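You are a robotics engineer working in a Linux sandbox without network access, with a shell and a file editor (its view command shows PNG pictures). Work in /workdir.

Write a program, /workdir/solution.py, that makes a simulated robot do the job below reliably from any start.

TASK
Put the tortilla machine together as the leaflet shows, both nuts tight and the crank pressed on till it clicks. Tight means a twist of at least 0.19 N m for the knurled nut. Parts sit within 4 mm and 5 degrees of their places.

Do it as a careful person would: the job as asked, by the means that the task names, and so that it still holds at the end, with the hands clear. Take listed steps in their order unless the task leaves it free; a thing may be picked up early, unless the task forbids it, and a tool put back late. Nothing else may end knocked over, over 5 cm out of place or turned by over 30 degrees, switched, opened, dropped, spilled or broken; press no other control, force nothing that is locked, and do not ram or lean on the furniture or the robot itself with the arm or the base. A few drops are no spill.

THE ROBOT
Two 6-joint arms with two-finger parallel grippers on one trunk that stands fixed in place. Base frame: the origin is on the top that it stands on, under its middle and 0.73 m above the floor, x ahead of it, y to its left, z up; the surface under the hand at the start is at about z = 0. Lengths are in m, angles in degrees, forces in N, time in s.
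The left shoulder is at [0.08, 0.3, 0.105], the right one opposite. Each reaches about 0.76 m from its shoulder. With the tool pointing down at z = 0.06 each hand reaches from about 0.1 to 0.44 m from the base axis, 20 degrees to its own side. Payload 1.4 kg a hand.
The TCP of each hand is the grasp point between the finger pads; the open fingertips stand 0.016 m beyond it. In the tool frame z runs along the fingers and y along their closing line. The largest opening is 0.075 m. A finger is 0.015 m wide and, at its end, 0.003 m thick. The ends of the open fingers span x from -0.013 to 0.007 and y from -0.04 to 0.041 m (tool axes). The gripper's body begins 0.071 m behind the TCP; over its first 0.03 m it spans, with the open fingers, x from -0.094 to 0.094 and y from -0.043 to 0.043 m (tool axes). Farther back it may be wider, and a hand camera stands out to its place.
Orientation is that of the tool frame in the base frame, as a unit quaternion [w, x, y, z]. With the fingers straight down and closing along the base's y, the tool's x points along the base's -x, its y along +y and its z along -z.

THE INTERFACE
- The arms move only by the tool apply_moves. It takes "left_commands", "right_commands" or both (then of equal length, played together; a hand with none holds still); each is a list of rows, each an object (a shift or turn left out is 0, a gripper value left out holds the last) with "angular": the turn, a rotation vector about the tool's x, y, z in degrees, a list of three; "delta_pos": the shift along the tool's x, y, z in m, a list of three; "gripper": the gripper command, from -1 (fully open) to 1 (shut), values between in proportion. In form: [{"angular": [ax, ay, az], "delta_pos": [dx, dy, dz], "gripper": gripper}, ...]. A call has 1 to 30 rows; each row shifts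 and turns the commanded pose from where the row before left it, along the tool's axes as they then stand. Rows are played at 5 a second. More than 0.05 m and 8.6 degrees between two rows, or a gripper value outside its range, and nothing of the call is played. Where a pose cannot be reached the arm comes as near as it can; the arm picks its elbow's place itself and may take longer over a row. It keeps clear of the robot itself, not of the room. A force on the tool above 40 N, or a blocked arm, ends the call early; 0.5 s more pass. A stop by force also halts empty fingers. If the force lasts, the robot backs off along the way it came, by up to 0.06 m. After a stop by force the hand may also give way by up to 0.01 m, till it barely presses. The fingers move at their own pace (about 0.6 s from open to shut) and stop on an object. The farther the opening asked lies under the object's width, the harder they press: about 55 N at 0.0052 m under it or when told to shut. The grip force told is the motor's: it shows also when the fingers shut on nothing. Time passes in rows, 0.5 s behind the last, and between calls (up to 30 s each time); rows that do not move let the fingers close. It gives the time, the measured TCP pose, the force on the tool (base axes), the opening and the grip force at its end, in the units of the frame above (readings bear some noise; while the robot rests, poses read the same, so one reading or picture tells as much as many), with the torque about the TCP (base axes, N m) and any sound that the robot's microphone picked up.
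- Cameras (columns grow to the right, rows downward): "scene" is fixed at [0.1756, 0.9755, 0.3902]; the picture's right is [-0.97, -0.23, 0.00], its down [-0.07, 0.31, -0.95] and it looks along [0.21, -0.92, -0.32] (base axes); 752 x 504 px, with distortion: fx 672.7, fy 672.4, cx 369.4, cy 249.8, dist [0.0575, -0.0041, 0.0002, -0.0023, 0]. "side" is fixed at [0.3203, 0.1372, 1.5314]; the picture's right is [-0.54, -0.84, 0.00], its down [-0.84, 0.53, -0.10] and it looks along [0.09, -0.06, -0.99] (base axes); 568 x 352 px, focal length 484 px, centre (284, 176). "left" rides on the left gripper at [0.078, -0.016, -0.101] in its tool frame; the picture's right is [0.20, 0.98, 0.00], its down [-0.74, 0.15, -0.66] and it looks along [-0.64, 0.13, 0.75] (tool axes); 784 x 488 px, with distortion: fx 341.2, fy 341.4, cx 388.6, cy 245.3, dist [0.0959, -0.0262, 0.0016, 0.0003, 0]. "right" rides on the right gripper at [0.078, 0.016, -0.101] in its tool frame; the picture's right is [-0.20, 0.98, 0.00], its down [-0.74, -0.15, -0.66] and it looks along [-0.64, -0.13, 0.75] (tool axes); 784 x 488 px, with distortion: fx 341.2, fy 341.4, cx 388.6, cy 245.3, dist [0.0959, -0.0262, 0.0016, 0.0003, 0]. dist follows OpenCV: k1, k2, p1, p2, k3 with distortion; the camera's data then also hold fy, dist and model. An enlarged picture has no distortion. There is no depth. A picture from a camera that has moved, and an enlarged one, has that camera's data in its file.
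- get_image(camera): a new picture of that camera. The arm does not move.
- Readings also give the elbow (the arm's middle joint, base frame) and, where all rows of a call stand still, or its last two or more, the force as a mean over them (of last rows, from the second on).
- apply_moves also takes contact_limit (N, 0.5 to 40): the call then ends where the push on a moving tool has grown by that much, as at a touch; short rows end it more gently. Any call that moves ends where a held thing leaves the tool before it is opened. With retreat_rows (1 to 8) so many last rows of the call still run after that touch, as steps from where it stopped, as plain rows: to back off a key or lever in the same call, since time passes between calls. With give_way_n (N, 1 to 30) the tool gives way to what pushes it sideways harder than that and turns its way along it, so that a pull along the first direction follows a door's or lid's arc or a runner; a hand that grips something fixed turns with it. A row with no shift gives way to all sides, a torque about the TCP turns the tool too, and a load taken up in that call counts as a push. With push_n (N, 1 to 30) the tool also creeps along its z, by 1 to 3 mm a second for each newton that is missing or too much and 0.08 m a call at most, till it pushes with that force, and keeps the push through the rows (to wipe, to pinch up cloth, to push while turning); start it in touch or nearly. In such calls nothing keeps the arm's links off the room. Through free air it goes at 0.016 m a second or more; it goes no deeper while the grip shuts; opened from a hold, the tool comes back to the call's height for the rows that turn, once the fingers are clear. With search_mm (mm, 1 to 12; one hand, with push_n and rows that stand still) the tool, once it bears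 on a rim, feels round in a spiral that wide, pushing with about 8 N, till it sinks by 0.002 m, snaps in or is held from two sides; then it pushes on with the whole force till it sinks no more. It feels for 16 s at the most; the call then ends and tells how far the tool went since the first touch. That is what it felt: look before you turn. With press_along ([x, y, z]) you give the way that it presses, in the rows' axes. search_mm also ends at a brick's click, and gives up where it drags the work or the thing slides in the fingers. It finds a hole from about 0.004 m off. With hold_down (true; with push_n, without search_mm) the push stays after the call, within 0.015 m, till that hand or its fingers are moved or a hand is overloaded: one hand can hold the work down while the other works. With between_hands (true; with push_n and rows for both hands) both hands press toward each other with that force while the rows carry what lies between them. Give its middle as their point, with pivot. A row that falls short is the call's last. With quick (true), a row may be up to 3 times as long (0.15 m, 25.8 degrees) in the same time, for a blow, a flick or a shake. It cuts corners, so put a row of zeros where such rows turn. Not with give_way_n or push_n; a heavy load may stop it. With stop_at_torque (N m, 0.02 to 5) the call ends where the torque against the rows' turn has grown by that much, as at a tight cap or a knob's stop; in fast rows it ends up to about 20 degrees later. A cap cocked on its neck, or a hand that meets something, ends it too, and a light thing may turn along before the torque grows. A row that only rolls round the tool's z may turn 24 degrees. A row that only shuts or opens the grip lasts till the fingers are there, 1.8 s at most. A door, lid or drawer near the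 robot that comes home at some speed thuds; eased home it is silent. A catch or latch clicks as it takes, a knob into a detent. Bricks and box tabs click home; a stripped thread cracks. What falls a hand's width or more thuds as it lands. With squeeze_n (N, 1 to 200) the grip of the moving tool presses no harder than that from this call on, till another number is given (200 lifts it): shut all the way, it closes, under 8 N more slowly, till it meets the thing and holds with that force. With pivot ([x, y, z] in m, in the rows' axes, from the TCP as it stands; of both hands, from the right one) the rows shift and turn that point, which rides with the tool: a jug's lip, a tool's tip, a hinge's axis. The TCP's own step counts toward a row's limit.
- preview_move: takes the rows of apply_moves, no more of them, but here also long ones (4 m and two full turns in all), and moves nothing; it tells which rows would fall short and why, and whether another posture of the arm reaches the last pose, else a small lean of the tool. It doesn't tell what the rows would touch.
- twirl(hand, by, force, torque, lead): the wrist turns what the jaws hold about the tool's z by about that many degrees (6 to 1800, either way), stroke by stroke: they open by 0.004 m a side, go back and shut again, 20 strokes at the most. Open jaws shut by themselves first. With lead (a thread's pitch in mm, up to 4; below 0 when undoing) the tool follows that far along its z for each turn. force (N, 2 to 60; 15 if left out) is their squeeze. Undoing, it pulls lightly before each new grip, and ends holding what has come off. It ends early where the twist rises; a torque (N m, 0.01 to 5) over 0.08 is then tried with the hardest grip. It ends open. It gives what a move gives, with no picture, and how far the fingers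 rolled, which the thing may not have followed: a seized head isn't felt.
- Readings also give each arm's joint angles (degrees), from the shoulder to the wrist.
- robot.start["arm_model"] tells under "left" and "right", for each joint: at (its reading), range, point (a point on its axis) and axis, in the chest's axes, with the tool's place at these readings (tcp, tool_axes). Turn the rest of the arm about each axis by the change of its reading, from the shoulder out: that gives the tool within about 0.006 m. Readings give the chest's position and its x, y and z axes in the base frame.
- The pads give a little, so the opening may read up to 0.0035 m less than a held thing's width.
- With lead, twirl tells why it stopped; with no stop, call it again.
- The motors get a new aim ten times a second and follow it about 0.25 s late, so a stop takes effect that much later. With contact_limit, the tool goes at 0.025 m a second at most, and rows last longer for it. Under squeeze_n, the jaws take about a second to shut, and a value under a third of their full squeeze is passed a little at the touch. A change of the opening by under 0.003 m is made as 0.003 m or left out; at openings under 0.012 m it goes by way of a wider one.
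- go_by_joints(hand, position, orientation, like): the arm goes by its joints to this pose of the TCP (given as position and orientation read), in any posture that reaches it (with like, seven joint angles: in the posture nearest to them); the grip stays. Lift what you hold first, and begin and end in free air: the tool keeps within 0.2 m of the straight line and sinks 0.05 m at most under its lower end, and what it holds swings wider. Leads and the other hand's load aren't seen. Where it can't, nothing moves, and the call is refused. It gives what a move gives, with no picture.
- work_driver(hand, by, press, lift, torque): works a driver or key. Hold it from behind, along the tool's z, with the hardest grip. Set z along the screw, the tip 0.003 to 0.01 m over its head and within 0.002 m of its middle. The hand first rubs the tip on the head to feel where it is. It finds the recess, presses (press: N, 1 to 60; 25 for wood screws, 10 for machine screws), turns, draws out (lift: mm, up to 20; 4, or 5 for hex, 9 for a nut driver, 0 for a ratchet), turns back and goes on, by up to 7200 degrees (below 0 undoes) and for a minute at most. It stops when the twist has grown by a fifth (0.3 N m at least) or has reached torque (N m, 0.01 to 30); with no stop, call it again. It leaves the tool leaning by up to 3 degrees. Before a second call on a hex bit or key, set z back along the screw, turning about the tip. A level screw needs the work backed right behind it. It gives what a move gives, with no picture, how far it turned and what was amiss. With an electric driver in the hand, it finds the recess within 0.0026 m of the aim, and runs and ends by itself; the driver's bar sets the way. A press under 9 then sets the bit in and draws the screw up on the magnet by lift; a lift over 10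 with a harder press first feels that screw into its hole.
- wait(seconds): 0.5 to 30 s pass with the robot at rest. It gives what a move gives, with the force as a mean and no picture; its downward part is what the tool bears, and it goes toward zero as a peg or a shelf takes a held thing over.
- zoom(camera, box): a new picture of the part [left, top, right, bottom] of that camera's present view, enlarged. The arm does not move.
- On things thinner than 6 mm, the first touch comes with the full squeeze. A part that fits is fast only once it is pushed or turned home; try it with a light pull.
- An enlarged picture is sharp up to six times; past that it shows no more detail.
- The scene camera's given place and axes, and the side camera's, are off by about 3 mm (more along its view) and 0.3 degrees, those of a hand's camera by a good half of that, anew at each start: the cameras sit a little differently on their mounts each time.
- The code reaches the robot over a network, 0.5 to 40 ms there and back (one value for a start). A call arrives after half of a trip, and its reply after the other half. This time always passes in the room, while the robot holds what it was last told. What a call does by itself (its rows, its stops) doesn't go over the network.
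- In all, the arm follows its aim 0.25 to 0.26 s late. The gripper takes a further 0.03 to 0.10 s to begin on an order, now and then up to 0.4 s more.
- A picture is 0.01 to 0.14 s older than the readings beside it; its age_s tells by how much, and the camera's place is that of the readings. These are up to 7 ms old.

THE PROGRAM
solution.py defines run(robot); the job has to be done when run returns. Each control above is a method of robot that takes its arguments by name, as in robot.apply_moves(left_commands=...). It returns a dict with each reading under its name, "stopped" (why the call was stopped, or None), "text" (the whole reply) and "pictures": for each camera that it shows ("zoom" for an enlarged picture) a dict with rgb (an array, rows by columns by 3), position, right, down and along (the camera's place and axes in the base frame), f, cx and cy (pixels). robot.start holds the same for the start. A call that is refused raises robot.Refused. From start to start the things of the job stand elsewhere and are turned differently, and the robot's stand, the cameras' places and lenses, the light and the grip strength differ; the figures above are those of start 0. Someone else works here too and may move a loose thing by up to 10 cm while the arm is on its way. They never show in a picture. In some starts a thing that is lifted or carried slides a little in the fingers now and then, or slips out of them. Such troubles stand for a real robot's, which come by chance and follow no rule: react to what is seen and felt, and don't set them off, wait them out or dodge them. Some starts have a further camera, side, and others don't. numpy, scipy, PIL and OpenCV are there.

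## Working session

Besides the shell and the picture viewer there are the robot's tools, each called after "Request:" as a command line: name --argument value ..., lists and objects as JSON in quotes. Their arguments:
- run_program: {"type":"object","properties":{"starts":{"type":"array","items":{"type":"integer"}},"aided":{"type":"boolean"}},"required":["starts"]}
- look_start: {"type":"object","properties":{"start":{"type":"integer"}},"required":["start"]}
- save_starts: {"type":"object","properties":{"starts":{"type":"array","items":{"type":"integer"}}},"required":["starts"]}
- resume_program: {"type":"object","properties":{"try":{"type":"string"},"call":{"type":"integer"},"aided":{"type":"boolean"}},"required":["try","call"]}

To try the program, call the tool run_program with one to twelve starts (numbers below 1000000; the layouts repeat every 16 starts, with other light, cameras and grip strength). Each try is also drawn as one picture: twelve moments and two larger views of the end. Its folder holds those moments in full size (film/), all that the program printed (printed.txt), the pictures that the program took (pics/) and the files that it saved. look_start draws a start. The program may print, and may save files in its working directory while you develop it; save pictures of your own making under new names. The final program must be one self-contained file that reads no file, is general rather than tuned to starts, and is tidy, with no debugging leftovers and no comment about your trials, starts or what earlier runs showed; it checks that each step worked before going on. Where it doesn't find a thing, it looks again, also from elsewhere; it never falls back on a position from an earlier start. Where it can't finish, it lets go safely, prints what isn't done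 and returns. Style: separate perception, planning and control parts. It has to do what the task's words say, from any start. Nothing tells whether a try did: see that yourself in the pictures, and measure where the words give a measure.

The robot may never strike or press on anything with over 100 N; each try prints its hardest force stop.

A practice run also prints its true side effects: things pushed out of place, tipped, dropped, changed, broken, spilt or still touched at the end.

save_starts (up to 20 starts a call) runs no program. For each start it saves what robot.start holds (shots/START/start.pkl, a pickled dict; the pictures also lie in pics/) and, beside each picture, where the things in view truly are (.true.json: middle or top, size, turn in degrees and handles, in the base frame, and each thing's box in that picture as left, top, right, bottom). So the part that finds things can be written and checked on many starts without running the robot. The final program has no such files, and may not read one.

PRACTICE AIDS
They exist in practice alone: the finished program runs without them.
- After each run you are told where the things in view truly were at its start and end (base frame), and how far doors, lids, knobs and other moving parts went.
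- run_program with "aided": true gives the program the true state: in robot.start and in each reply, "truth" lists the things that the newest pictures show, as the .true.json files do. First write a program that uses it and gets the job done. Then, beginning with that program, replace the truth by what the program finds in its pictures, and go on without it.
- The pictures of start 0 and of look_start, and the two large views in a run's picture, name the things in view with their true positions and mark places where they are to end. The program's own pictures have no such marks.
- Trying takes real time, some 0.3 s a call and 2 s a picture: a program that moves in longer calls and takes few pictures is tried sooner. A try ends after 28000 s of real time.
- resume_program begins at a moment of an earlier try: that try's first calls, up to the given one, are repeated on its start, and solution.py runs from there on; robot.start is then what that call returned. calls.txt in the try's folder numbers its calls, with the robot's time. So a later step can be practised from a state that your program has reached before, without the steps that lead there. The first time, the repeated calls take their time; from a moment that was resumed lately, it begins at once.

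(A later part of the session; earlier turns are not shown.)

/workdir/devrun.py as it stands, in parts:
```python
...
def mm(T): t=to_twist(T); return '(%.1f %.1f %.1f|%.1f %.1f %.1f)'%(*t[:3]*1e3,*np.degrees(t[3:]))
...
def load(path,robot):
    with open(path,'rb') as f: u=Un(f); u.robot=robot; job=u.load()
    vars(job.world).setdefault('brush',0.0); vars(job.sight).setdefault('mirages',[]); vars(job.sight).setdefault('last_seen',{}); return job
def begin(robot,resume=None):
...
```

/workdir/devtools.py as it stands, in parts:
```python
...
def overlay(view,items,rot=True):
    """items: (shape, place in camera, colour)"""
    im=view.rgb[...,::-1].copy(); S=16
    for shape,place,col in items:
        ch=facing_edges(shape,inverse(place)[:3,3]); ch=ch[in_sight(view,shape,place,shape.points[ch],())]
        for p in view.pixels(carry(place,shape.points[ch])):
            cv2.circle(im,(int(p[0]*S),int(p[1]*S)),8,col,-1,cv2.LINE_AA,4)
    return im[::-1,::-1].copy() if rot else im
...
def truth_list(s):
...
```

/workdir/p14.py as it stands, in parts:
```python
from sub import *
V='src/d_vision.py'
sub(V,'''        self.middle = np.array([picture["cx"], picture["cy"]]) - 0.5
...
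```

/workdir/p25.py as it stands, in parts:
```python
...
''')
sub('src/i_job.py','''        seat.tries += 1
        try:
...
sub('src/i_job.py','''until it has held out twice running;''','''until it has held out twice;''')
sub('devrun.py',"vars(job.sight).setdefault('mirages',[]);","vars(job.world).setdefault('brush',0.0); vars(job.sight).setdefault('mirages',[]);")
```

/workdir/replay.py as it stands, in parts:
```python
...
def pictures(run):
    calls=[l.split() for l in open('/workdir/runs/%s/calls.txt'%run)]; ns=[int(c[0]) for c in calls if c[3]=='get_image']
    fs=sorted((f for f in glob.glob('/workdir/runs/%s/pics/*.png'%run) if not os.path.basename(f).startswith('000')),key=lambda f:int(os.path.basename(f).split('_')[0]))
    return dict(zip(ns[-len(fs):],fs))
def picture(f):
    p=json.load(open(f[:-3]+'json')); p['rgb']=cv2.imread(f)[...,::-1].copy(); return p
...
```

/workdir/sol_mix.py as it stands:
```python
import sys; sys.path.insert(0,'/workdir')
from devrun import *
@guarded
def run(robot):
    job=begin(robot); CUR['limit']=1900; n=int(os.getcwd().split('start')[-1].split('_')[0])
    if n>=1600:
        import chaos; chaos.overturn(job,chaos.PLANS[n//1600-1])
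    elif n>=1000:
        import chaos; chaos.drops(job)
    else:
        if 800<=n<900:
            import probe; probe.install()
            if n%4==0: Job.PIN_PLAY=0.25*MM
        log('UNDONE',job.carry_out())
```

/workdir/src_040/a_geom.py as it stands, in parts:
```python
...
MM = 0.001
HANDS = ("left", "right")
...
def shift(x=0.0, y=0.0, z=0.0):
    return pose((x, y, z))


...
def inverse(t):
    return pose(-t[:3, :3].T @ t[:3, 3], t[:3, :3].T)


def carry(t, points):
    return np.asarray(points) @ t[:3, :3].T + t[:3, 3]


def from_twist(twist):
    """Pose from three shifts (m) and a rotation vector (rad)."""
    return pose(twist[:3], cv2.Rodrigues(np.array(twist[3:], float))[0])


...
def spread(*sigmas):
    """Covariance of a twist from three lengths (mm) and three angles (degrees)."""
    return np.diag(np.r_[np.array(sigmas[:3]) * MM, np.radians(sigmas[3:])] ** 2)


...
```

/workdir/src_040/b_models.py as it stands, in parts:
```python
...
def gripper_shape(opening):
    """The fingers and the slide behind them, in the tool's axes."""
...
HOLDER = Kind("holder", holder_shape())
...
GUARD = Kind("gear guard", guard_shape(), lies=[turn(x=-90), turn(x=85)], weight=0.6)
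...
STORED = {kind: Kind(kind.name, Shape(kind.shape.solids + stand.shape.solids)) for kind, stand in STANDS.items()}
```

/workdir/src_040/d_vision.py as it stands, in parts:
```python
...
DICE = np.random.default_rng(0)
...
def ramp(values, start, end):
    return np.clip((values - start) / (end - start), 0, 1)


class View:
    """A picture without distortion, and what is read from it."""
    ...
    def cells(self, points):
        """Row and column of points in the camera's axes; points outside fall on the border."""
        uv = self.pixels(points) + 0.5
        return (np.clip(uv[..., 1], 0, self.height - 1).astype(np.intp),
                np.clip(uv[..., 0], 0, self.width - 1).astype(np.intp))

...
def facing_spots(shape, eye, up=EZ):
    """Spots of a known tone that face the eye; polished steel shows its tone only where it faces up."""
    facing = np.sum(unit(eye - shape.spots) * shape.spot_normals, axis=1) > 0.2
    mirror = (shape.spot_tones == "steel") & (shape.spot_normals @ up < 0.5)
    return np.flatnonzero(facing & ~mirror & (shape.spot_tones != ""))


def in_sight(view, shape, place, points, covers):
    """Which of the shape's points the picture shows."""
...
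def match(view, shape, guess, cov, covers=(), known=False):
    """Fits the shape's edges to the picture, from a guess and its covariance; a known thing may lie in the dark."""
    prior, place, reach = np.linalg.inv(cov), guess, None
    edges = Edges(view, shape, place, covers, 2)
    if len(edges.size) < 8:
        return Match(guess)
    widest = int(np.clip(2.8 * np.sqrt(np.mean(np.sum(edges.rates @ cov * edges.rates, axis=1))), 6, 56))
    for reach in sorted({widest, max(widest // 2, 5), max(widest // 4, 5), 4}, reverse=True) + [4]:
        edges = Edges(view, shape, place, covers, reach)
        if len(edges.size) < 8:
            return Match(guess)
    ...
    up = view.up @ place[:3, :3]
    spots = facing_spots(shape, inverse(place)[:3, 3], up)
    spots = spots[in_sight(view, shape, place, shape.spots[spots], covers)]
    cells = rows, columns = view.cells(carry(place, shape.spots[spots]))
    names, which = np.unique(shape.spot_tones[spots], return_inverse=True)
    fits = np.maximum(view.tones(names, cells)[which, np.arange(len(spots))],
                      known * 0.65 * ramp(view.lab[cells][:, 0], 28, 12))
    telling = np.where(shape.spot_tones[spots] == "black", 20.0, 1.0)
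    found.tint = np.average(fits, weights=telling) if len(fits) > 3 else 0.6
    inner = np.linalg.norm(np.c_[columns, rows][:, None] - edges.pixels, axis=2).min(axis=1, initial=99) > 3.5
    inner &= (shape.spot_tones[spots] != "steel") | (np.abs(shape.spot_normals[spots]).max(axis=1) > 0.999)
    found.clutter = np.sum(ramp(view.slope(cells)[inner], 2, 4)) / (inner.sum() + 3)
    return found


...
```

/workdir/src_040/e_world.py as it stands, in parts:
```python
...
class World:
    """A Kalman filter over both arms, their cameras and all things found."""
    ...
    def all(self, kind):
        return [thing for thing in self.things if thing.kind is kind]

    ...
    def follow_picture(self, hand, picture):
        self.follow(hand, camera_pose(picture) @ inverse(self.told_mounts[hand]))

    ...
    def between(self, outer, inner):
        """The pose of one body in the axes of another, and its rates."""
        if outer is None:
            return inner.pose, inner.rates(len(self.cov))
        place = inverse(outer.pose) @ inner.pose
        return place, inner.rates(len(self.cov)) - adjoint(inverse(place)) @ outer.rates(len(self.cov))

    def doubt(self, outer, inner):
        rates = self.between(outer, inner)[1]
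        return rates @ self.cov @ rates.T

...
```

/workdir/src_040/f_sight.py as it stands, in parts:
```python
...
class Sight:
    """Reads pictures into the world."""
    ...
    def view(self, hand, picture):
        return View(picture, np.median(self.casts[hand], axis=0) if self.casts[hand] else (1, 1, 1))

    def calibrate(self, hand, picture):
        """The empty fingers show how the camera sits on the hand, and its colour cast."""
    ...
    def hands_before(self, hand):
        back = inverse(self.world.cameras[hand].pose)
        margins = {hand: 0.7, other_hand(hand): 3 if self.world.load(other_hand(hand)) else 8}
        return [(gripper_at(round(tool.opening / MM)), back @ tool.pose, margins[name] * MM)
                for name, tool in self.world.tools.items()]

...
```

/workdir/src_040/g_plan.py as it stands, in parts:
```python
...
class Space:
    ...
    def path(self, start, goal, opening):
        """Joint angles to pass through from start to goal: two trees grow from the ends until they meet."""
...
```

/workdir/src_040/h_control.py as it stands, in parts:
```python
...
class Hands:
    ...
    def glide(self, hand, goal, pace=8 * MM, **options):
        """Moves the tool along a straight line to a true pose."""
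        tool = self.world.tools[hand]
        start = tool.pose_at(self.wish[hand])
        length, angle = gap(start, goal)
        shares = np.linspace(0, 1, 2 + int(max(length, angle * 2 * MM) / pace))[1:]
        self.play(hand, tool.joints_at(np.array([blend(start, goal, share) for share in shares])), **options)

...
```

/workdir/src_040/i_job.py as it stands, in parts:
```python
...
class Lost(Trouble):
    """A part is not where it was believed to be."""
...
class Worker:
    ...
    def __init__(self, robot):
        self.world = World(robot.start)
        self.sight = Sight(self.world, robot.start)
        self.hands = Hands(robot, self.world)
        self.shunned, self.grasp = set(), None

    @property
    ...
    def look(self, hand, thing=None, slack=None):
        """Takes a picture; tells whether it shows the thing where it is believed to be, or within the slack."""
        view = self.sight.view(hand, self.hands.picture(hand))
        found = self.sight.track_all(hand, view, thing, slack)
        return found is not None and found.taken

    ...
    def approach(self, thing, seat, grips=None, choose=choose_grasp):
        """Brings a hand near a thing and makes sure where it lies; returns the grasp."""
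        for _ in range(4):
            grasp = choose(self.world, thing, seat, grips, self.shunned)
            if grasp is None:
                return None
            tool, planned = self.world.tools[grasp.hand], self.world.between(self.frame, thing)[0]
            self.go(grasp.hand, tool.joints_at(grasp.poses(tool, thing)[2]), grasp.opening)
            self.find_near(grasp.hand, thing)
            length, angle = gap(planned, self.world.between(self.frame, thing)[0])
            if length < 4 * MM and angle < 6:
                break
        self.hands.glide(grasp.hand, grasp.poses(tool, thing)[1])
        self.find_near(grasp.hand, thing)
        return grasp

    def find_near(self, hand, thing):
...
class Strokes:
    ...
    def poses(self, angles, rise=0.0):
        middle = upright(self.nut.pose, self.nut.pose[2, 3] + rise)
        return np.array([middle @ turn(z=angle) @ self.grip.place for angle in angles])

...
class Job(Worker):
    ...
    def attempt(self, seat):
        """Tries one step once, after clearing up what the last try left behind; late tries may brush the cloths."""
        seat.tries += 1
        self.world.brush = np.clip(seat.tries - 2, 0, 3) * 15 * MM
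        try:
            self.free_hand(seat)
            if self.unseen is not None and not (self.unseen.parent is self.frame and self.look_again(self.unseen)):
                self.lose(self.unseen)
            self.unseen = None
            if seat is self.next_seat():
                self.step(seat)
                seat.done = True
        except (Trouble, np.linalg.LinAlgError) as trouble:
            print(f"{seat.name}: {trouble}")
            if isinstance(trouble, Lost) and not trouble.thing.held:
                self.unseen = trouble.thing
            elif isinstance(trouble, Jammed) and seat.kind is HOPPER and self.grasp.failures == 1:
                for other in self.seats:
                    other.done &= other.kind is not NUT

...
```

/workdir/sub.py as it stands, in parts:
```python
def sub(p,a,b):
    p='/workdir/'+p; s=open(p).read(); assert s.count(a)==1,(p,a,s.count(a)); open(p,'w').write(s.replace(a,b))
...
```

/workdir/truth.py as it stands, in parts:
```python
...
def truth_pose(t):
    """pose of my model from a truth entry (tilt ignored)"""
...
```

```bash
cd /workdir && cat > t81.py <<'E'
from devrun import *
from replay import pictures,picture
import dl
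run=sys.argv[1] if len(sys.argv)>1 else '040_start128'
P=pictures(run)
start=pickle.load(open('shots/0/start.pkl','rb'))
w=World(start); s=Sight(w,start); s.casts={'left':[],'right':[]}
w.tools['left'].opening=0.0
for n in sorted(P)[:9]:
    pic=picture(P[n]); w.follow_picture('left',pic); s.calibrate('left',pic)
print(np.median(s.casts['left'],axis=0))
k,T=[truth_pose(t) for t in truth_list(0) if 'guard' in t['name']][0]
print(mm(T))
T=shift(-0.002)@T
ims=[]
for n,op in ((372,26),(374,26),(382,26),(384,26),(393,26),(395,26),(405,26),(407,26),(415,26),(417,26),(426,26),(428,26)):
    pic=picture(P[n]); view=s.view('left',pic); w.follow_picture('left',pic); w.tools['left'].opening=op*MM
    cam=w.cameras['left'].pose
    best=None
    for k in range(14):
        guess=inverse(cam)@T@from_twist(DICE.normal(size=6)*[.008,.008,.008,.04,.04,.04])
        f=match(view,STORED[GUARD].shape,guess,spread(8,8,8,4,4,4),s.hands_before('left')[:1],True)
        if best is None or f.support*f.length>best.support*best.length: best=f
    covers=s.hands_before('left')[:1]+[(HOLDER.shape,best.place,0.3*MM)]
    f=match(view,GUARD.shape,best.place,spread(1,1,1,.5,.5,.5),covers,True)
    print(n,'merit %.2f sup %.2f tint %.2f clutter %.2f len %.0f reach %d'%(f.merit,f.support,f.tint,f.clutter,f.length,f.reach))
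    im=overlay(view,[(STORED[GUARD].shape,f.place,(0,255,0))])[100:460,300:480]; ims.append(cv2.resize(im,None,fx=1.4,fy=1.4))
    sp=facing_spots(GUARD.shape,inverse(f.place)[:3,3]); sp=sp[in_sight(view,GUARD.shape,f.place,GUARD.shape.spots[sp],covers)]
    L,a,b=view.lab[view.cells(carry(f.place,GUARD.shape.spots[sp]))].T
    print('   n',len(sp),'L',np.percentile(L,[10,50,90]).round(),'hue',np.percentile(np.degrees(np.arctan2(b,a)),[10,50,90]).round(),'sat',np.percentile(np.hypot(a,b)/(L+16),[10,50,90]).round(2))
cv2.imwrite('v/a.jpg',np.vstack([np.hstack(ims[:6]),np.hstack(ims[6:])]))
E
python t81.py; grep -n "def guard_shape" -A6 src/b_models.py
```

```text
[1.16 1.   0.83]
(465.0 385.0 8.7|0.0 0.0 90.0)
372 merit 0.82 sup 0.86 tint 0.71 clutter 0.00 len 553 reach 6
   n 39 L [39. 73. 78.] hue [86. 91. 96.] sat [0.49 0.59 0.66]
374 merit 0.35 sup 0.82 tint 0.26 clutter 0.00 len 742 reach 7
   n 39 L [38. 63. 76.] hue [86. 90. 94.] sat [0.44 0.52 0.64]
382 merit 0.80 sup 0.84 tint 0.70 clutter 0.00 len 771 reach 6
   n 39 L [42. 76. 83.] hue [ 86.  91. 102.] sat [0.52 0.6  0.66]
384 merit 0.42 sup 0.81 tint 0.34 clutter 0.00 len 731 reach 7
   n 39 L [37. 64. 78.] hue [86. 90. 97.] sat [0.43 0.52 0.64]
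393 merit 0.67 sup 0.80 tint 0.60 clutter 0.00 len 631 reach 6
   n 39 L [37. 69. 75.] hue [87. 91. 94.] sat [0.47 0.57 0.62]
395 merit 0.30 sup 0.79 tint 0.22 clutter 0.00 len 740 reach 7
   n 39 L [37. 67. 79.] hue [85. 90. 96.] sat [0.39 0.49 0.64]
405 merit 0.78 sup 0.83 tint 0.70 clutter 0.00 len 749 reach 6
   n 39 L [39. 71. 77.] hue [85. 90. 94.] sat [0.47 0.59 0.64]
407 merit 0.34 sup 0.80 tint 0.26 clutter 0.00 len 744 reach 7
   n 39 L [40. 67. 79.] hue [85. 90. 97.] sat [0.43 0.51 0.66]
415 merit 0.76 sup 0.82 tint 0.69 clutter 0.00 len 634 reach 6
   n 39 L [40. 76. 80.] hue [85. 91. 99.] sat [0.44 0.59 0.64]
417 merit 0.37 sup 0.83 tint 0.28 clutter 0.00 len 745 reach 7
   n 39 L [34. 61. 72.] hue [85. 90. 96.] sat [0.44 0.52 0.64]
426 merit 0.77 sup 0.83 tint 0.69 clutter 0.00 len 607 reach 6
   n 39 L [37. 70. 75.] hue [85. 90. 94.] sat [0.46 0.59 0.64]
428 merit 0.37 sup 0.84 tint 0.28 clutter 0.00 len 738 reach 7
   n 39 L [41. 69. 80.] hue [85. 90. 99.] sat [0.46 0.52 0.65]
64:def guard_shape():
65-    return Shape([box((-53, 53), (-2, 2), (0, 98.6), "yellow"), box((-44.1, 44.1), (-10, -2), (95.1, 98.6), "yellow")],
66-                 spacing=2 * MM)
67-
68-
69-def holder_shape():
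70-    return Shape([box((-34.8, 34.8), span(side, 2.5, 10.6), (0, 24), "wood") for side in SIDES])
```

View /workdir/v/a.jpg

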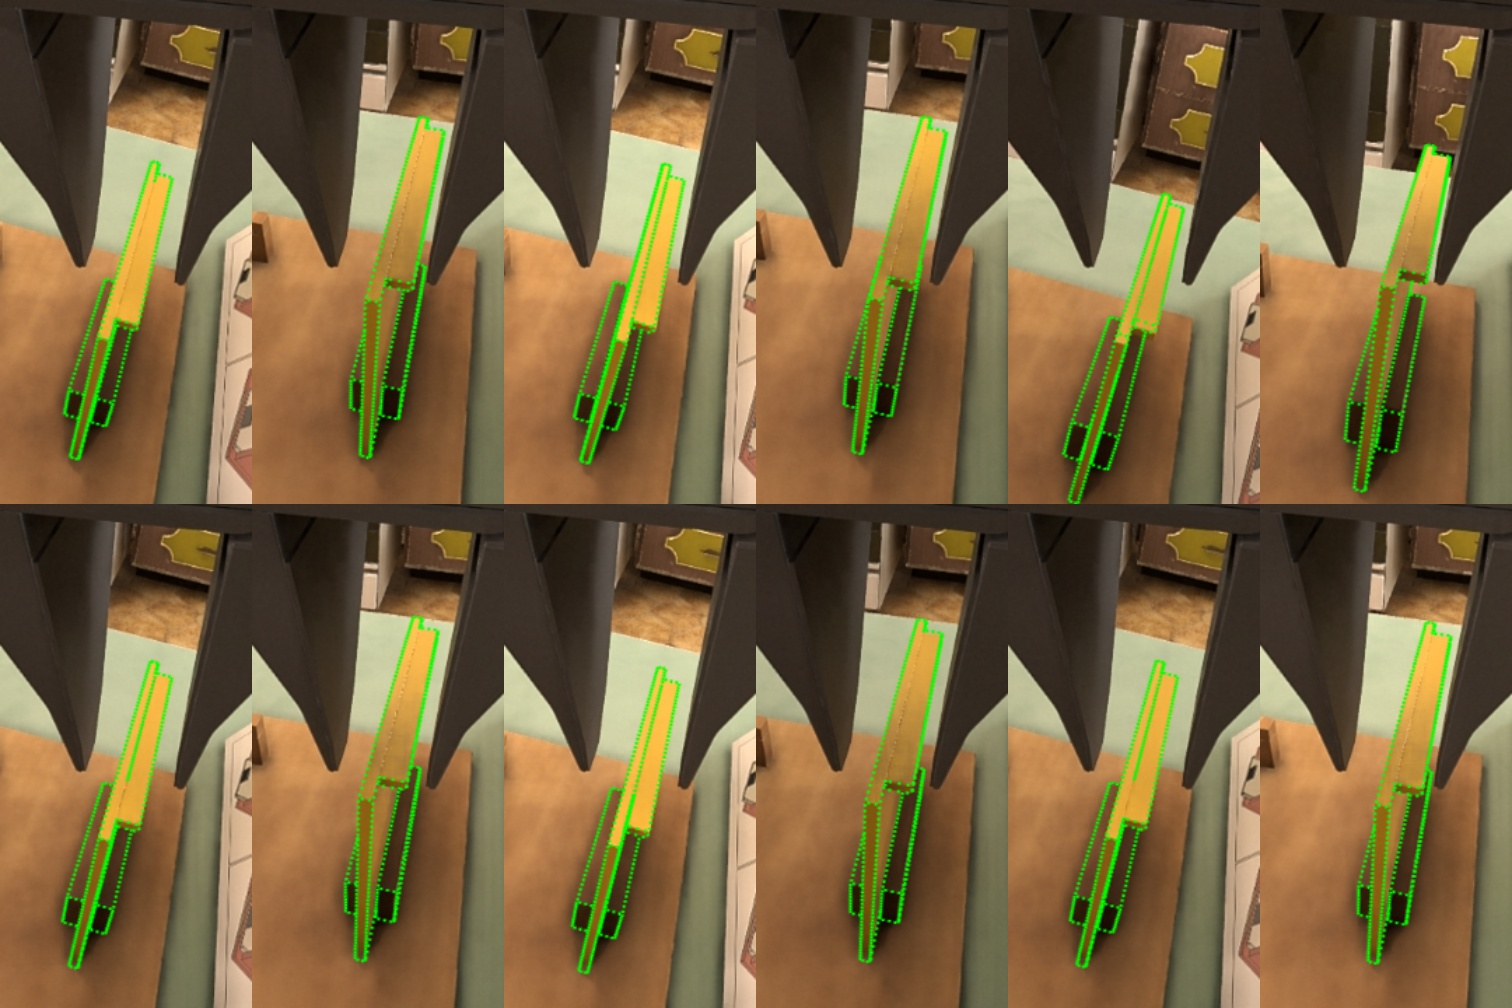

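```bash
cd /workdir && grep -n "def travel" -A22 src/h_control.py; cat > t82.py <<'E'
from devrun import *
from replay import picture
import glob
def stats(f):
    pic=picture(f); v=View(pic); g=v.rgb.astype(float)
    fingers=gripper_shape(0.075); 
    h='left' if 'left' in f else 'right'
    place=PLACE[h]; spots=fingers.spots[facing_spots(fingers,inverse(place)[:3,3])]
    c=v.rgb[v.cells(carry(place,spots[in_sight(v,fingers,place,spots,())]))]+1.0
    cast=np.median(c/c.mean(axis=1,keepdims=True),axis=0)
    grey=cv2.cvtColor(pic['rgb'],cv2.COLOR_RGB2GRAY).astype(np.float32)
    noise=np.median(np.abs(grey-cv2.medianBlur(grey,3))[grey>40]); noise=np.mean(np.minimum(np.abs(grey-cv2.GaussianBlur(grey,(0,0),1)),3))
    gr=np.hypot(cv2.Sobel(grey,cv2.CV_32F,1,0),cv2.Sobel(grey,cv2.CV_32F,0,1)); b=cv2.GaussianBlur(grey,(0,0),2); gb=np.hypot(cv2.Sobel(b,cv2.CV_32F,1,0),cv2.Sobel(b,cv2.CV_32F,0,1))
    return [cast[0]/cast[2],cast[1],np.median(c),np.median(grey),(grey>250).mean(),noise,np.percentile(gr,99.5)/np.percentile(gb,99.5)]
start=pickle.load(open('shots/0/start.pkl','rb')); w=World(start); PLACE={h:w.between(w.cameras[h],w.tools[h])[0] for h in HANDS}
if __name__=='__main__':
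    S={}
    for d in glob.glob('runs/*_start*')+glob.glob('shots/*'):
        n=int(d.split('start')[-1].split('/')[-1].split('_')[0])
        fs=[glob.glob(d+'/pics/*%s.png'%h) for h in HANDS]; fs=[sorted(f)[0] for f in fs if f]
        if n not in S and len(fs)==2 and all('000' in os.path.basename(f) for f in fs) and (not d.startswith('runs') or not open(d+'/calls.txt').readline().split()[1]>'9'):
            try: S[n]=np.array([stats(f) for f in fs])
            except Exception as e: print(d,e)
    pickle.dump(S,open('light.pkl','wb')); ns=np.array(sorted(S)); A=np.array([S[n] for n in ns]); print(len(ns))
    for k,name in enumerate(['r/b','g','finger','median','clip','noise','sharp']):
        lo,hi=A[:,:,k].min(axis=1),A[:,:,k].max(axis=1)
        print(name,'med %.2f'%np.median(A[:,:,k]),'low',[(int(ns[i]),round(lo[i],2)) for i in np.argsort(lo)[:5]],'high',[(int(ns[i]),round(hi[i],2)) for i in np.argsort(-hi)[:5]])
    print(S[128].round(2))
E
python t82.py 2>&1 | sed 's/np.float64//g'
```

```text
88:    def travel(self, hand, path, opening=None, pace=34 * MM):
89-        """Follows a path of joint angles, starting and ending gently."""
90-        joints = []
91-        for a, b in zip([self.wish[hand], *path], path):
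92-            count = int(stride(a, b) / pace) + 3
93-            shares = np.cumsum(np.minimum(np.minimum(np.arange(count) + 1, count - np.arange(count)), 3))
94-            joints += [a + share / shares[-1] * (b - a) for share in shares]
95-        self.play(hand, joints, opening)
96-
97-    def glide(self, hand, goal, pace=8 * MM, **options):
98-        """Moves the tool along a straight line to a true pose."""
99-        tool = self.world.tools[hand]
100-        start = tool.pose_at(self.wish[hand])
101-        length, angle = gap(start, goal)
102-        shares = np.linspace(0, 1, 2 + int(max(length, angle * 2 * MM) / pace))[1:]
103-        self.play(hand, tool.joints_at(np.array([blend(start, goal, share) for share in shares])), **options)
104-
105-    def settle(self, hand, goal, within=0.5 * MM, tries=3):
106-        """Brings the tool to a true pose exactly; a fading dither frees the joints of their friction."""
107-        tool = self.world.tools[hand]
108-        if gap(tool.pose, goal)[0] > 5 * MM:
109-            self.glide(hand, goal)
110-        for _ in range(tries):
Traceback (most recent call last):
  File "/workdir/t82.py", line 21, in <module>
    if n not in S and len(fs)==2 and all('000' in os.path.basename(f) for f in fs) and (not d.startswith('runs') or not open(d+'/calls.txt').readline().split()[1]>'9'):
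                                                                                                                        ~~~~^^^^^^^^^^^^^^^^
FileNotFoundError: [Errno 2] No such file or directory: 'runs/028_start68/calls.txt'
```

```bash
cd /workdir; sed -i "s|if n not in S and len(fs)==2 and all.*|if n not in S and len(fs)==2 and all('000' in os.path.basename(f) for f in fs):|" t82.py; sed -i "s|for d in glob.glob('runs/\*_start\*')+glob.glob('shots/\*'):|for d in sorted(glob.glob('runs/*_start*'))+glob.glob('shots/*'):|" t82.py; python t82.py 2>&1 | sed 's/np.float64//g'
```

```text
102
r/b med 1.11 low [(14, (0.92)), (1013, (0.93)), (102, (0.94)), (46, (0.95)), (119, (0.97))] high [(128, (1.47)), (1, (1.43)), (105, (1.41)), (53, (1.33)), (101, (1.33))]
g med 1.01 low [(135, (0.98)), (805, (0.98)), (5, (0.98)), (67, (0.98)), (3205, (0.99))] high [(63, (1.04)), (106, (1.04)), (43, (1.04)), (0, (1.04)), (123, (1.04))]
finger med 57.00 low [(812, (36.0)), (811, (36.0)), (79, (38.0)), (10, (42.0)), (101, (42.0))] high [(111, (84.0)), (1013, (84.0)), (32, (81.0)), (129, (77.0)), (3208, (77.0))]
median med 93.00 low [(124, (67.0)), (46, (70.0)), (67, (71.0)), (76, (72.0)), (812, (72.0))] high [(1013, (132.0)), (111, (131.0)), (3208, (128.0)), (32, (126.0)), (123, (120.0))]
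clip med 0.00 low [(0, (0.0)), (2, (0.0)), (3, (0.0)), (4, (0.0)), (7, (0.0))] high [(32, (0.07)), (1013, (0.06)), (815, (0.03)), (63, (0.01)), (803, (0.01))]
noise med 1.02 low [(66, (0.62)), (114, (0.66)), (103, (0.66)), (109, (0.67)), (131, (0.68))] high [(7, (1.62)), (58, (1.55)), (809, (1.55)), (36, (1.53)), (107, (1.53))]
sharp med 2.11 low [(66, (1.57)), (815, (1.67)), (119, (1.69)), (70, (1.71)), (809, (1.72))] high [(1, (3.53)), (7, (2.85)), (100, (2.84)), (815, (2.81)), (804, (2.8))]
[[  1.47   0.99  57.   118.     0.     1.02   2.44]
 [  1.25   1.02  45.    98.     0.     0.74   2.23]]
```

```bash
cd /workdir && cat > p26.py <<'E'
from sub import sub
sub('src/d_vision.py','''    """Fits the shape's edges to the picture, from a guess and its covariance; a known thing may lie in the dark."""
''','''    """Fits the shape's edges to the picture, from a guess and its covariance.

    A known thing may lie in the dark, or be paled by gloss where its edges leave no doubt.
    """
''')
sub('src/d_vision.py','''    found.tint = np.average(fits, weights=telling) if len(fits) > 3 else 0.6
''','''    found.tint = max(np.average(fits, weights=telling) if len(fits) > 3 else 0.6,
                     known * 0.6 * ramp(found.support, 0.58, 0.74) * ramp(found.length, 150, 350))
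''')
sub('src/i_job.py','''            self.find_near(grasp.hand, thing)
            length''','''            if not self.is_near(grasp.hand, thing):
                raise Lost(thing)
            length''')
sub('src/i_job.py','''        self.find_near(grasp.hand, thing)
        return grasp

    def find_near(self, hand, thing):
        """Looks at a thing before a hand; one that the other hand holds may be largely hidden."""
        if not self.look(hand, thing, self.MOVED / (10 if thing.held else 1)) and not thing.held:
            raise Lost(thing)
''','''        if not self.is_near(grasp.hand, thing):
            self.hands.glide(grasp.hand, grasp.poses(tool, thing)[2])
            raise Lost(thing)
        return grasp

    def is_near(self, hand, thing):
        """Looks at a thing before a hand; one that is held, or is plain from afar time and again, may show poorly."""
        seen = self.look(hand, thing, self.MOVED / (10 if thing.held else 1))
        return seen or thing.held or self.setbacks > 3 and not thing.doubtful
''')
sub('src/i_job.py','''        self.shunned, self.grasp = set(), None
''','''        self.shunned, self.grasp, self.setbacks = set(), None, 0
''')
sub('src/i_job.py','''        seat.tries += 1
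        self.world.brush = np.clip(seat.tries - 2, 0, 3) * 15 * MM
''','''        self.setbacks, seat.tries = seat.tries, seat.tries + 1
        self.world.brush = np.clip(self.setbacks - 1, 0, 3) * 15 * MM
''')
sub('devrun.py',"vars(job.world).setdefault('brush',0.0);","vars(job.world).setdefault('brush',0.0); vars(job).setdefault('setbacks',0);")
E
python p26.py && grep -n "find_near" -r src devrun.py chaos.py probe.py; python t81.py | grep merit; cat t49.py
```

```text
372 merit 0.82 sup 0.86 tint 0.71 clutter 0.00 len 553 reach 6
374 merit 0.68 sup 0.82 tint 0.60 clutter 0.00 len 742 reach 7
382 merit 0.80 sup 0.84 tint 0.70 clutter 0.00 len 771 reach 6
384 merit 0.67 sup 0.81 tint 0.60 clutter 0.00 len 731 reach 7
393 merit 0.67 sup 0.80 tint 0.60 clutter 0.00 len 631 reach 6
395 merit 0.65 sup 0.79 tint 0.60 clutter 0.00 len 740 reach 7
405 merit 0.78 sup 0.83 tint 0.70 clutter 0.00 len 749 reach 6
407 merit 0.66 sup 0.80 tint 0.60 clutter 0.00 len 744 reach 7
415 merit 0.76 sup 0.82 tint 0.69 clutter 0.00 len 634 reach 6
417 merit 0.68 sup 0.83 tint 0.60 clutter 0.00 len 745 reach 7
426 merit 0.77 sup 0.83 tint 0.69 clutter 0.00 len 607 reach 6
428 merit 0.69 sup 0.84 tint 0.60 clutter 0.00 len 738 reach 7
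from t25 import *
import resource
for run in sys.argv[1:]:
    t0=time.process_time()
    s,w,si,shots=offline(run); S=shots[1:9]+shots[10:]
    a=resource.getrusage(0).ru_maxrss/1e3
    si.discover_missing(S); si.discover_rack([shots[0],shots[9]])
    print(run,compare(w,truth_list(s%16)),w.rack[:2,3].round(3),'mem %.0f %.0f cpu %.0f'%(a,resource.getrusage(0).ru_maxrss/1e3,time.process_time()-t0))
    del shots,S,si,w
```

Request:
save_starts --starts '[300,301,302,303,304,305,306,307,308,309,310,311,312,313,314,315,316,317,318,319]'

```text
shots/300: start.pkl, pics/000_scene.true.json, pics/000_right.true.json, pics/000_left.true.json, pics/000_side.true.json
shots/301: start.pkl, pics/000_scene.true.json, pics/000_right.true.json, pics/000_left.true.json, pics/000_side.true.json
shots/302: start.pkl, pics/000_scene.true.json, pics/000_right.true.json, pics/000_left.true.json, pics/000_side.true.json
shots/303: start.pkl, pics/000_scene.true.json, pics/000_right.true.json, pics/000_left.true.json, pics/000_side.true.json
shots/304: start.pkl, pics/000_scene.true.json, pics/000_right.true.json, pics/000_left.true.json, pics/000_side.true.json
shots/305: start.pkl, pics/000_scene.true.json, pics/000_right.true.json, pics/000_left.true.json, pics/000_side.true.json
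shots/306: start.pkl, pics/000_scene.true.json, pics/000_right.true.json, pics/000_left.true.json, pics/000_side.true.json
shots/307: start.pkl, pics/000_scene.true.json, pics/000_right.true.json, pics/000_left.true.json, pics/000_side.true.json
shots/308: start.pkl, pics/000_scene.true.json, pics/000_right.true.json, pics/000_left.true.json, pics/000_side.true.json
shots/309: start.pkl, pics/000_scene.true.json, pics/000_right.true.json, pics/000_left.true.json, pics/000_side.true.json
shots/310: start.pkl, pics/000_scene.true.json, pics/000_right.true.json, pics/000_left.true.json, pics/000_side.true.json
shots/311: start.pkl, pics/000_scene.true.json, pics/000_right.true.json, pics/000_left.true.json, pics/000_side.true.json
shots/312: start.pkl, pics/000_scene.true.json, pics/000_right.true.json, pics/000_left.true.json, pics/000_side.true.json
shots/313: start.pkl, pics/000_scene.true.json, pics/000_right.true.json, pics/000_left.true.json, pics/000_side.true.json
shots/314: start.pkl, pics/000_scene.true.json, pics/000_right.true.json, pics/000_left.true.json, pics/000_side.true.json
shots/315: start.pkl, pics/000_scene.true.json, pics/000_right.true.json, pics/000_left.true.json, pics/000_side.true.json
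shots/316: start.pkl, pics/000_scene.true.json, pics/000_right.true.json, pics/000_left.true.json, pics/000_side.true.json
shots/317: start.pkl, pics/000_scene.true.json, pics/000_right.true.json, pics/000_left.true.json, pics/000_side.true.json
shots/318: start.pkl, pics/000_scene.true.json, pics/000_right.true.json, pics/000_left.true.json, pics/000_side.true.json
shots/319: start.pkl, pics/000_scene.true.json, pics/000_right.true.json, pics/000_left.true.json, pics/000_side.true.json
```

Request:
save_starts --starts '[320,321,322,323,324,325,326,327,328,329,330,331,332,333,334,335,336,337,338,339]'

```text
shots/320: start.pkl, pics/000_scene.true.json, pics/000_right.true.json, pics/000_left.true.json, pics/000_side.true.json
shots/321: start.pkl, pics/000_scene.true.json, pics/000_right.true.json, pics/000_left.true.json, pics/000_side.true.json
shots/322: start.pkl, pics/000_scene.true.json, pics/000_right.true.json, pics/000_left.true.json, pics/000_side.true.json
shots/323: start.pkl, pics/000_scene.true.json, pics/000_right.true.json, pics/000_left.true.json, pics/000_side.true.json
shots/324: start.pkl, pics/000_scene.true.json, pics/000_right.true.json, pics/000_left.true.json, pics/000_side.true.json
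shots/325: start.pkl, pics/000_scene.true.json, pics/000_right.true.json, pics/000_left.true.json, pics/000_side.true.json
shots/326: start.pkl, pics/000_scene.true.json, pics/000_right.true.json, pics/000_left.true.json, pics/000_side.true.json
shots/327: start.pkl, pics/000_scene.true.json, pics/000_right.true.json, pics/000_left.true.json, pics/000_side.true.json
shots/328: start.pkl, pics/000_scene.true.json, pics/000_right.true.json, pics/000_left.true.json, pics/000_side.true.json
shots/329: start.pkl, pics/000_scene.true.json, pics/000_right.true.json, pics/000_left.true.json, pics/000_side.true.json
shots/330: start.pkl, pics/000_scene.true.json, pics/000_right.true.json, pics/000_left.true.json, pics/000_side.true.json
shots/331: start.pkl, pics/000_scene.true.json, pics/000_right.true.json, pics/000_left.true.json, pics/000_side.true.json
shots/332: start.pkl, pics/000_scene.true.json, pics/000_right.true.json, pics/000_left.true.json, pics/000_side.true.json
shots/333: start.pkl, pics/000_scene.true.json, pics/000_right.true.json, pics/000_left.true.json, pics/000_side.true.json
shots/334: start.pkl, pics/000_scene.true.json, pics/000_right.true.json, pics/000_left.true.json, pics/000_side.true.json
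shots/335: start.pkl, pics/000_scene.true.json, pics/000_right.true.json, pics/000_left.true.json, pics/000_side.true.json
shots/336: start.pkl, pics/000_scene.true.json, pics/000_right.true.json, pics/000_left.true.json, pics/000_side.true.json
shots/337: start.pkl, pics/000_scene.true.json, pics/000_right.true.json, pics/000_left.true.json, pics/000_side.true.json
shots/338: start.pkl, pics/000_scene.true.json, pics/000_right.true.json, pics/000_left.true.json, pics/000_side.true.json
shots/339: start.pkl, pics/000_scene.true.json, pics/000_right.true.json, pics/000_left.true.json, pics/000_side.true.json
```

Request:
save_starts --starts '[340,341,342,343,344,345,346,347,348,349,350,351,352,353,354,355,356,357,358,359]'

```text
shots/340: start.pkl, pics/000_scene.true.json, pics/000_right.true.json, pics/000_left.true.json, pics/000_side.true.json
shots/341: start.pkl, pics/000_scene.true.json, pics/000_right.true.json, pics/000_left.true.json, pics/000_side.true.json
shots/342: start.pkl, pics/000_scene.true.json, pics/000_right.true.json, pics/000_left.true.json, pics/000_side.true.json
shots/343: start.pkl, pics/000_scene.true.json, pics/000_right.true.json, pics/000_left.true.json, pics/000_side.true.json
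shots/344: start.pkl, pics/000_scene.true.json, pics/000_right.true.json, pics/000_left.true.json, pics/000_side.true.json
shots/345: start.pkl, pics/000_scene.true.json, pics/000_right.true.json, pics/000_left.true.json, pics/000_side.true.json
shots/346: start.pkl, pics/000_scene.true.json, pics/000_right.true.json, pics/000_left.true.json, pics/000_side.true.json
shots/347: start.pkl, pics/000_scene.true.json, pics/000_right.true.json, pics/000_left.true.json, pics/000_side.true.json
shots/348: start.pkl, pics/000_scene.true.json, pics/000_right.true.json, pics/000_left.true.json, pics/000_side.true.json
shots/349: start.pkl, pics/000_scene.true.json, pics/000_right.true.json, pics/000_left.true.json, pics/000_side.true.json
shots/350: start.pkl, pics/000_scene.true.json, pics/000_right.true.json, pics/000_left.true.json, pics/000_side.true.json
shots/351: start.pkl, pics/000_scene.true.json, pics/000_right.true.json, pics/000_left.true.json, pics/000_side.true.json
shots/352: start.pkl, pics/000_scene.true.json, pics/000_right.true.json, pics/000_left.true.json, pics/000_side.true.json
shots/353: start.pkl, pics/000_scene.true.json, pics/000_right.true.json, pics/000_left.true.json, pics/000_side.true.json
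shots/354: start.pkl, pics/000_scene.true.json, pics/000_right.true.json, pics/000_left.true.json, pics/000_side.true.json
shots/355: start.pkl, pics/000_scene.true.json, pics/000_right.true.json, pics/000_left.true.json, pics/000_side.true.json
shots/356: start.pkl, pics/000_scene.true.json, pics/000_right.true.json, pics/000_left.true.json, pics/000_side.true.json
shots/357: start.pkl, pics/000_scene.true.json, pics/000_right.true.json, pics/000_left.true.json, pics/000_side.true.json
shots/358: start.pkl, pics/000_scene.true.json, pics/000_right.true.json, pics/000_left.true.json, pics/000_side.true.json
shots/359: start.pkl, pics/000_scene.true.json, pics/000_right.true.json, pics/000_left.true.json, pics/000_side.true.json
```

Request:
save_starts --starts '[360,361,362,363,364,365,366,367,368,369,370,371,372,373,374,375,376,377,378,379]'

```text
shots/360: start.pkl, pics/000_scene.true.json, pics/000_right.true.json, pics/000_left.true.json, pics/000_side.true.json
shots/361: start.pkl, pics/000_scene.true.json, pics/000_right.true.json, pics/000_left.true.json, pics/000_side.true.json
shots/362: start.pkl, pics/000_scene.true.json, pics/000_right.true.json, pics/000_left.true.json, pics/000_side.true.json
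shots/363: start.pkl, pics/000_scene.true.json, pics/000_right.true.json, pics/000_left.true.json, pics/000_side.true.json
shots/364: start.pkl, pics/000_scene.true.json, pics/000_right.true.json, pics/000_left.true.json, pics/000_side.true.json
shots/365: start.pkl, pics/000_scene.true.json, pics/000_right.true.json, pics/000_left.true.json, pics/000_side.true.json
shots/366: start.pkl, pics/000_scene.true.json, pics/000_right.true.json, pics/000_left.true.json, pics/000_side.true.json
shots/367: start.pkl, pics/000_scene.true.json, pics/000_right.true.json, pics/000_left.true.json, pics/000_side.true.json
shots/368: start.pkl, pics/000_scene.true.json, pics/000_right.true.json, pics/000_left.true.json, pics/000_side.true.json
shots/369: start.pkl, pics/000_scene.true.json, pics/000_right.true.json, pics/000_left.true.json, pics/000_side.true.json
shots/370: start.pkl, pics/000_scene.true.json, pics/000_right.true.json, pics/000_left.true.json, pics/000_side.true.json
shots/371: start.pkl, pics/000_scene.true.json, pics/000_right.true.json, pics/000_left.true.json, pics/000_side.true.json
shots/372: start.pkl, pics/000_scene.true.json, pics/000_right.true.json, pics/000_left.true.json, pics/000_side.true.json
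shots/373: start.pkl, pics/000_scene.true.json, pics/000_right.true.json, pics/000_left.true.json, pics/000_side.true.json
shots/374: start.pkl, pics/000_scene.true.json, pics/000_right.true.json, pics/000_left.true.json, pics/000_side.true.json
shots/375: start.pkl, pics/000_scene.true.json, pics/000_right.true.json, pics/000_left.true.json, pics/000_side.true.json
shots/376: start.pkl, pics/000_scene.true.json, pics/000_right.true.json, pics/000_left.true.json, pics/000_side.true.json
shots/377: start.pkl, pics/000_scene.true.json, pics/000_right.true.json, pics/000_left.true.json, pics/000_side.true.json
shots/378: start.pkl, pics/000_scene.true.json, pics/000_right.true.json, pics/000_left.true.json, pics/000_side.true.json
shots/379: start.pkl, pics/000_scene.true.json, pics/000_right.true.json, pics/000_left.true.json, pics/000_side.true.json
```

Request:
save_starts --starts '[380,381,382,383,384,385,386,387,388,389,390,391,392,393,394,395,396,397,398,399]'

```text
shots/380: start.pkl, pics/000_scene.true.json, pics/000_right.true.json, pics/000_left.true.json, pics/000_side.true.json
shots/381: start.pkl, pics/000_scene.true.json, pics/000_right.true.json, pics/000_left.true.json, pics/000_side.true.json
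shots/382: start.pkl, pics/000_scene.true.json, pics/000_right.true.json, pics/000_left.true.json, pics/000_side.true.json
shots/383: start.pkl, pics/000_scene.true.json, pics/000_right.true.json, pics/000_left.true.json, pics/000_side.true.json
shots/384: start.pkl, pics/000_scene.true.json, pics/000_right.true.json, pics/000_left.true.json, pics/000_side.true.json
shots/385: start.pkl, pics/000_scene.true.json, pics/000_right.true.json, pics/000_left.true.json, pics/000_side.true.json
shots/386: start.pkl, pics/000_scene.true.json, pics/000_right.true.json, pics/000_left.true.json, pics/000_side.true.json
shots/387: start.pkl, pics/000_scene.true.json, pics/000_right.true.json, pics/000_left.true.json, pics/000_side.true.json
shots/388: start.pkl, pics/000_scene.true.json, pics/000_right.true.json, pics/000_left.true.json, pics/000_side.true.json
shots/389: start.pkl, pics/000_scene.true.json, pics/000_right.true.json, pics/000_left.true.json, pics/000_side.true.json
shots/390: start.pkl, pics/000_scene.true.json, pics/000_right.true.json, pics/000_left.true.json, pics/000_side.true.json
shots/391: start.pkl, pics/000_scene.true.json, pics/000_right.true.json, pics/000_left.true.json, pics/000_side.true.json
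shots/392: start.pkl, pics/000_scene.true.json, pics/000_right.true.json, pics/000_left.true.json, pics/000_side.true.json
shots/393: start.pkl, pics/000_scene.true.json, pics/000_right.true.json, pics/000_left.true.json, pics/000_side.true.json
shots/394: start.pkl, pics/000_scene.true.json, pics/000_right.true.json, pics/000_left.true.json, pics/000_side.true.json
shots/395: start.pkl, pics/000_scene.true.json, pics/000_right.true.json, pics/000_left.true.json, pics/000_side.true.json
shots/396: start.pkl, pics/000_scene.true.json, pics/000_right.true.json, pics/000_left.true.json, pics/000_side.true.json
shots/397: start.pkl, pics/000_scene.true.json, pics/000_right.true.json, pics/000_left.true.json, pics/000_side.true.json
shots/398: start.pkl, pics/000_scene.true.json, pics/000_right.true.json, pics/000_left.true.json, pics/000_side.true.json
shots/399: start.pkl, pics/000_scene.true.json, pics/000_right.true.json, pics/000_left.true.json, pics/000_side.true.json
```

Request:
save_starts --starts '[400,401,402,403,404,405,406,407,408,409,410,411,412,413,414,415,416,417,418,419]'

```text
shots/400: start.pkl, pics/000_scene.true.json, pics/000_right.true.json, pics/000_left.true.json, pics/000_side.true.json
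shots/401: start.pkl, pics/000_scene.true.json, pics/000_right.true.json, pics/000_left.true.json, pics/000_side.true.json
shots/402: start.pkl, pics/000_scene.true.json, pics/000_right.true.json, pics/000_left.true.json, pics/000_side.true.json
shots/403: start.pkl, pics/000_scene.true.json, pics/000_right.true.json, pics/000_left.true.json, pics/000_side.true.json
shots/404: start.pkl, pics/000_scene.true.json, pics/000_right.true.json, pics/000_left.true.json, pics/000_side.true.json
shots/405: start.pkl, pics/000_scene.true.json, pics/000_right.true.json, pics/000_left.true.json, pics/000_side.true.json
shots/406: start.pkl, pics/000_scene.true.json, pics/000_right.true.json, pics/000_left.true.json, pics/000_side.true.json
shots/407: start.pkl, pics/000_scene.true.json, pics/000_right.true.json, pics/000_left.true.json, pics/000_side.true.json
shots/408: start.pkl, pics/000_scene.true.json, pics/000_right.true.json, pics/000_left.true.json, pics/000_side.true.json
shots/409: start.pkl, pics/000_scene.true.json, pics/000_right.true.json, pics/000_left.true.json, pics/000_side.true.json
shots/410: start.pkl, pics/000_scene.true.json, pics/000_right.true.json, pics/000_left.true.json, pics/000_side.true.json
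shots/411: start.pkl, pics/000_scene.true.json, pics/000_right.true.json, pics/000_left.true.json, pics/000_side.true.json
shots/412: start.pkl, pics/000_scene.true.json, pics/000_right.true.json, pics/000_left.true.json, pics/000_side.true.json
shots/413: start.pkl, pics/000_scene.true.json, pics/000_right.true.json, pics/000_left.true.json, pics/000_side.true.json
shots/414: start.pkl, pics/000_scene.true.json, pics/000_right.true.json, pics/000_left.true.json, pics/000_side.true.json
shots/415: start.pkl, pics/000_scene.true.json, pics/000_right.true.json, pics/000_left.true.json, pics/000_side.true.json
shots/416: start.pkl, pics/000_scene.true.json, pics/000_right.true.json, pics/000_left.true.json, pics/000_side.true.json
shots/417: start.pkl, pics/000_scene.true.json, pics/000_right.true.json, pics/000_left.true.json, pics/000_side.true.json
shots/418: start.pkl, pics/000_scene.true.json, pics/000_right.true.json, pics/000_left.true.json, pics/000_side.true.json
shots/419: start.pkl, pics/000_scene.true.json, pics/000_right.true.json, pics/000_left.true.json, pics/000_side.true.json
```

```bash
cd /workdir; python t82.py 2>&1 | sed 's/np.float64//g'
```

```text
222
r/b med 1.13 low [(336, (0.85)), (308, (0.87)), (361, (0.9)), (14, (0.92)), (314, (0.93))] high [(357, (1.8)), (356, (1.48)), (128, (1.47)), (366, (1.45)), (343, (1.44))]
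g med 1.01 low [(357, (0.95)), (135, (0.98)), (805, (0.98)), (5, (0.98)), (67, (0.98))] high [(363, (1.05)), (370, (1.05)), (308, (1.04)), (353, (1.04)), (412, (1.04))]
finger med 57.00 low [(385, (26.0)), (367, (32.0)), (306, (33.0)), (359, (36.0)), (812, (36.0))] high [(386, (87.0)), (111, (84.0)), (1013, (84.0)), (396, (82.0)), (32, (81.0))]
median med 92.00 low [(385, (55.0)), (348, (61.0)), (327, (63.0)), (323, (64.5)), (375, (65.0))] high [(319, (140.0)), (356, (136.0)), (1013, (132.0)), (111, (131.0)), (3208, (128.0))]
clip med 0.00 low [(0, (0.0)), (2, (0.0)), (3, (0.0)), (4, (0.0)), (7, (0.0))] high [(32, (0.07)), (1013, (0.06)), (337, (0.06)), (319, (0.06)), (417, (0.04))]
noise med 1.03 low [(66, (0.62)), (367, (0.63)), (114, (0.66)), (103, (0.66)), (109, (0.67))] high [(7, (1.62)), (376, (1.58)), (410, (1.57)), (406, (1.57)), (397, (1.57))]
sharp med 2.11 low [(66, (1.57)), (332, (1.6)), (402, (1.62)), (353, (1.63)), (815, (1.67))] high [(1, (3.53)), (372, (2.93)), (324, (2.92)), (345, (2.91)), (329, (2.88))]
[[  1.47   0.99  57.   118.     0.     1.02   2.44]
 [  1.25   1.02  45.    98.     0.     0.74   2.23]]
```

```bash
cd /workdir && cp sol_mix.py solution.py; cat endviews.py; python endviews.py 040 right
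```

```text
import sys,glob,cv2,numpy as np
runs=sorted(glob.glob('runs/%s*'%sys.argv[1])); cam=sys.argv[2]
tiles=[]
for r in runs:
    f=sorted(glob.glob(r+'/pics/*_%s.png'%cam))
    if not f: continue
    im=cv2.imread(f[-1]); im=cv2.resize(im,(588,366),interpolation=cv2.INTER_AREA)
    cv2.putText(im,r.split('start')[-1]+' '+f[-1].split('/')[-1],(5,20),0,0.6,(0,0,255),2); tiles.append(im)
while len(tiles)%3: tiles.append(np.zeros_like(tiles[0]))
cv2.imwrite('v/end_%s.jpg'%cam,np.vstack([np.hstack(tiles[i:i+3]) for i in range(0,len(tiles),3)]),[1,90])
```

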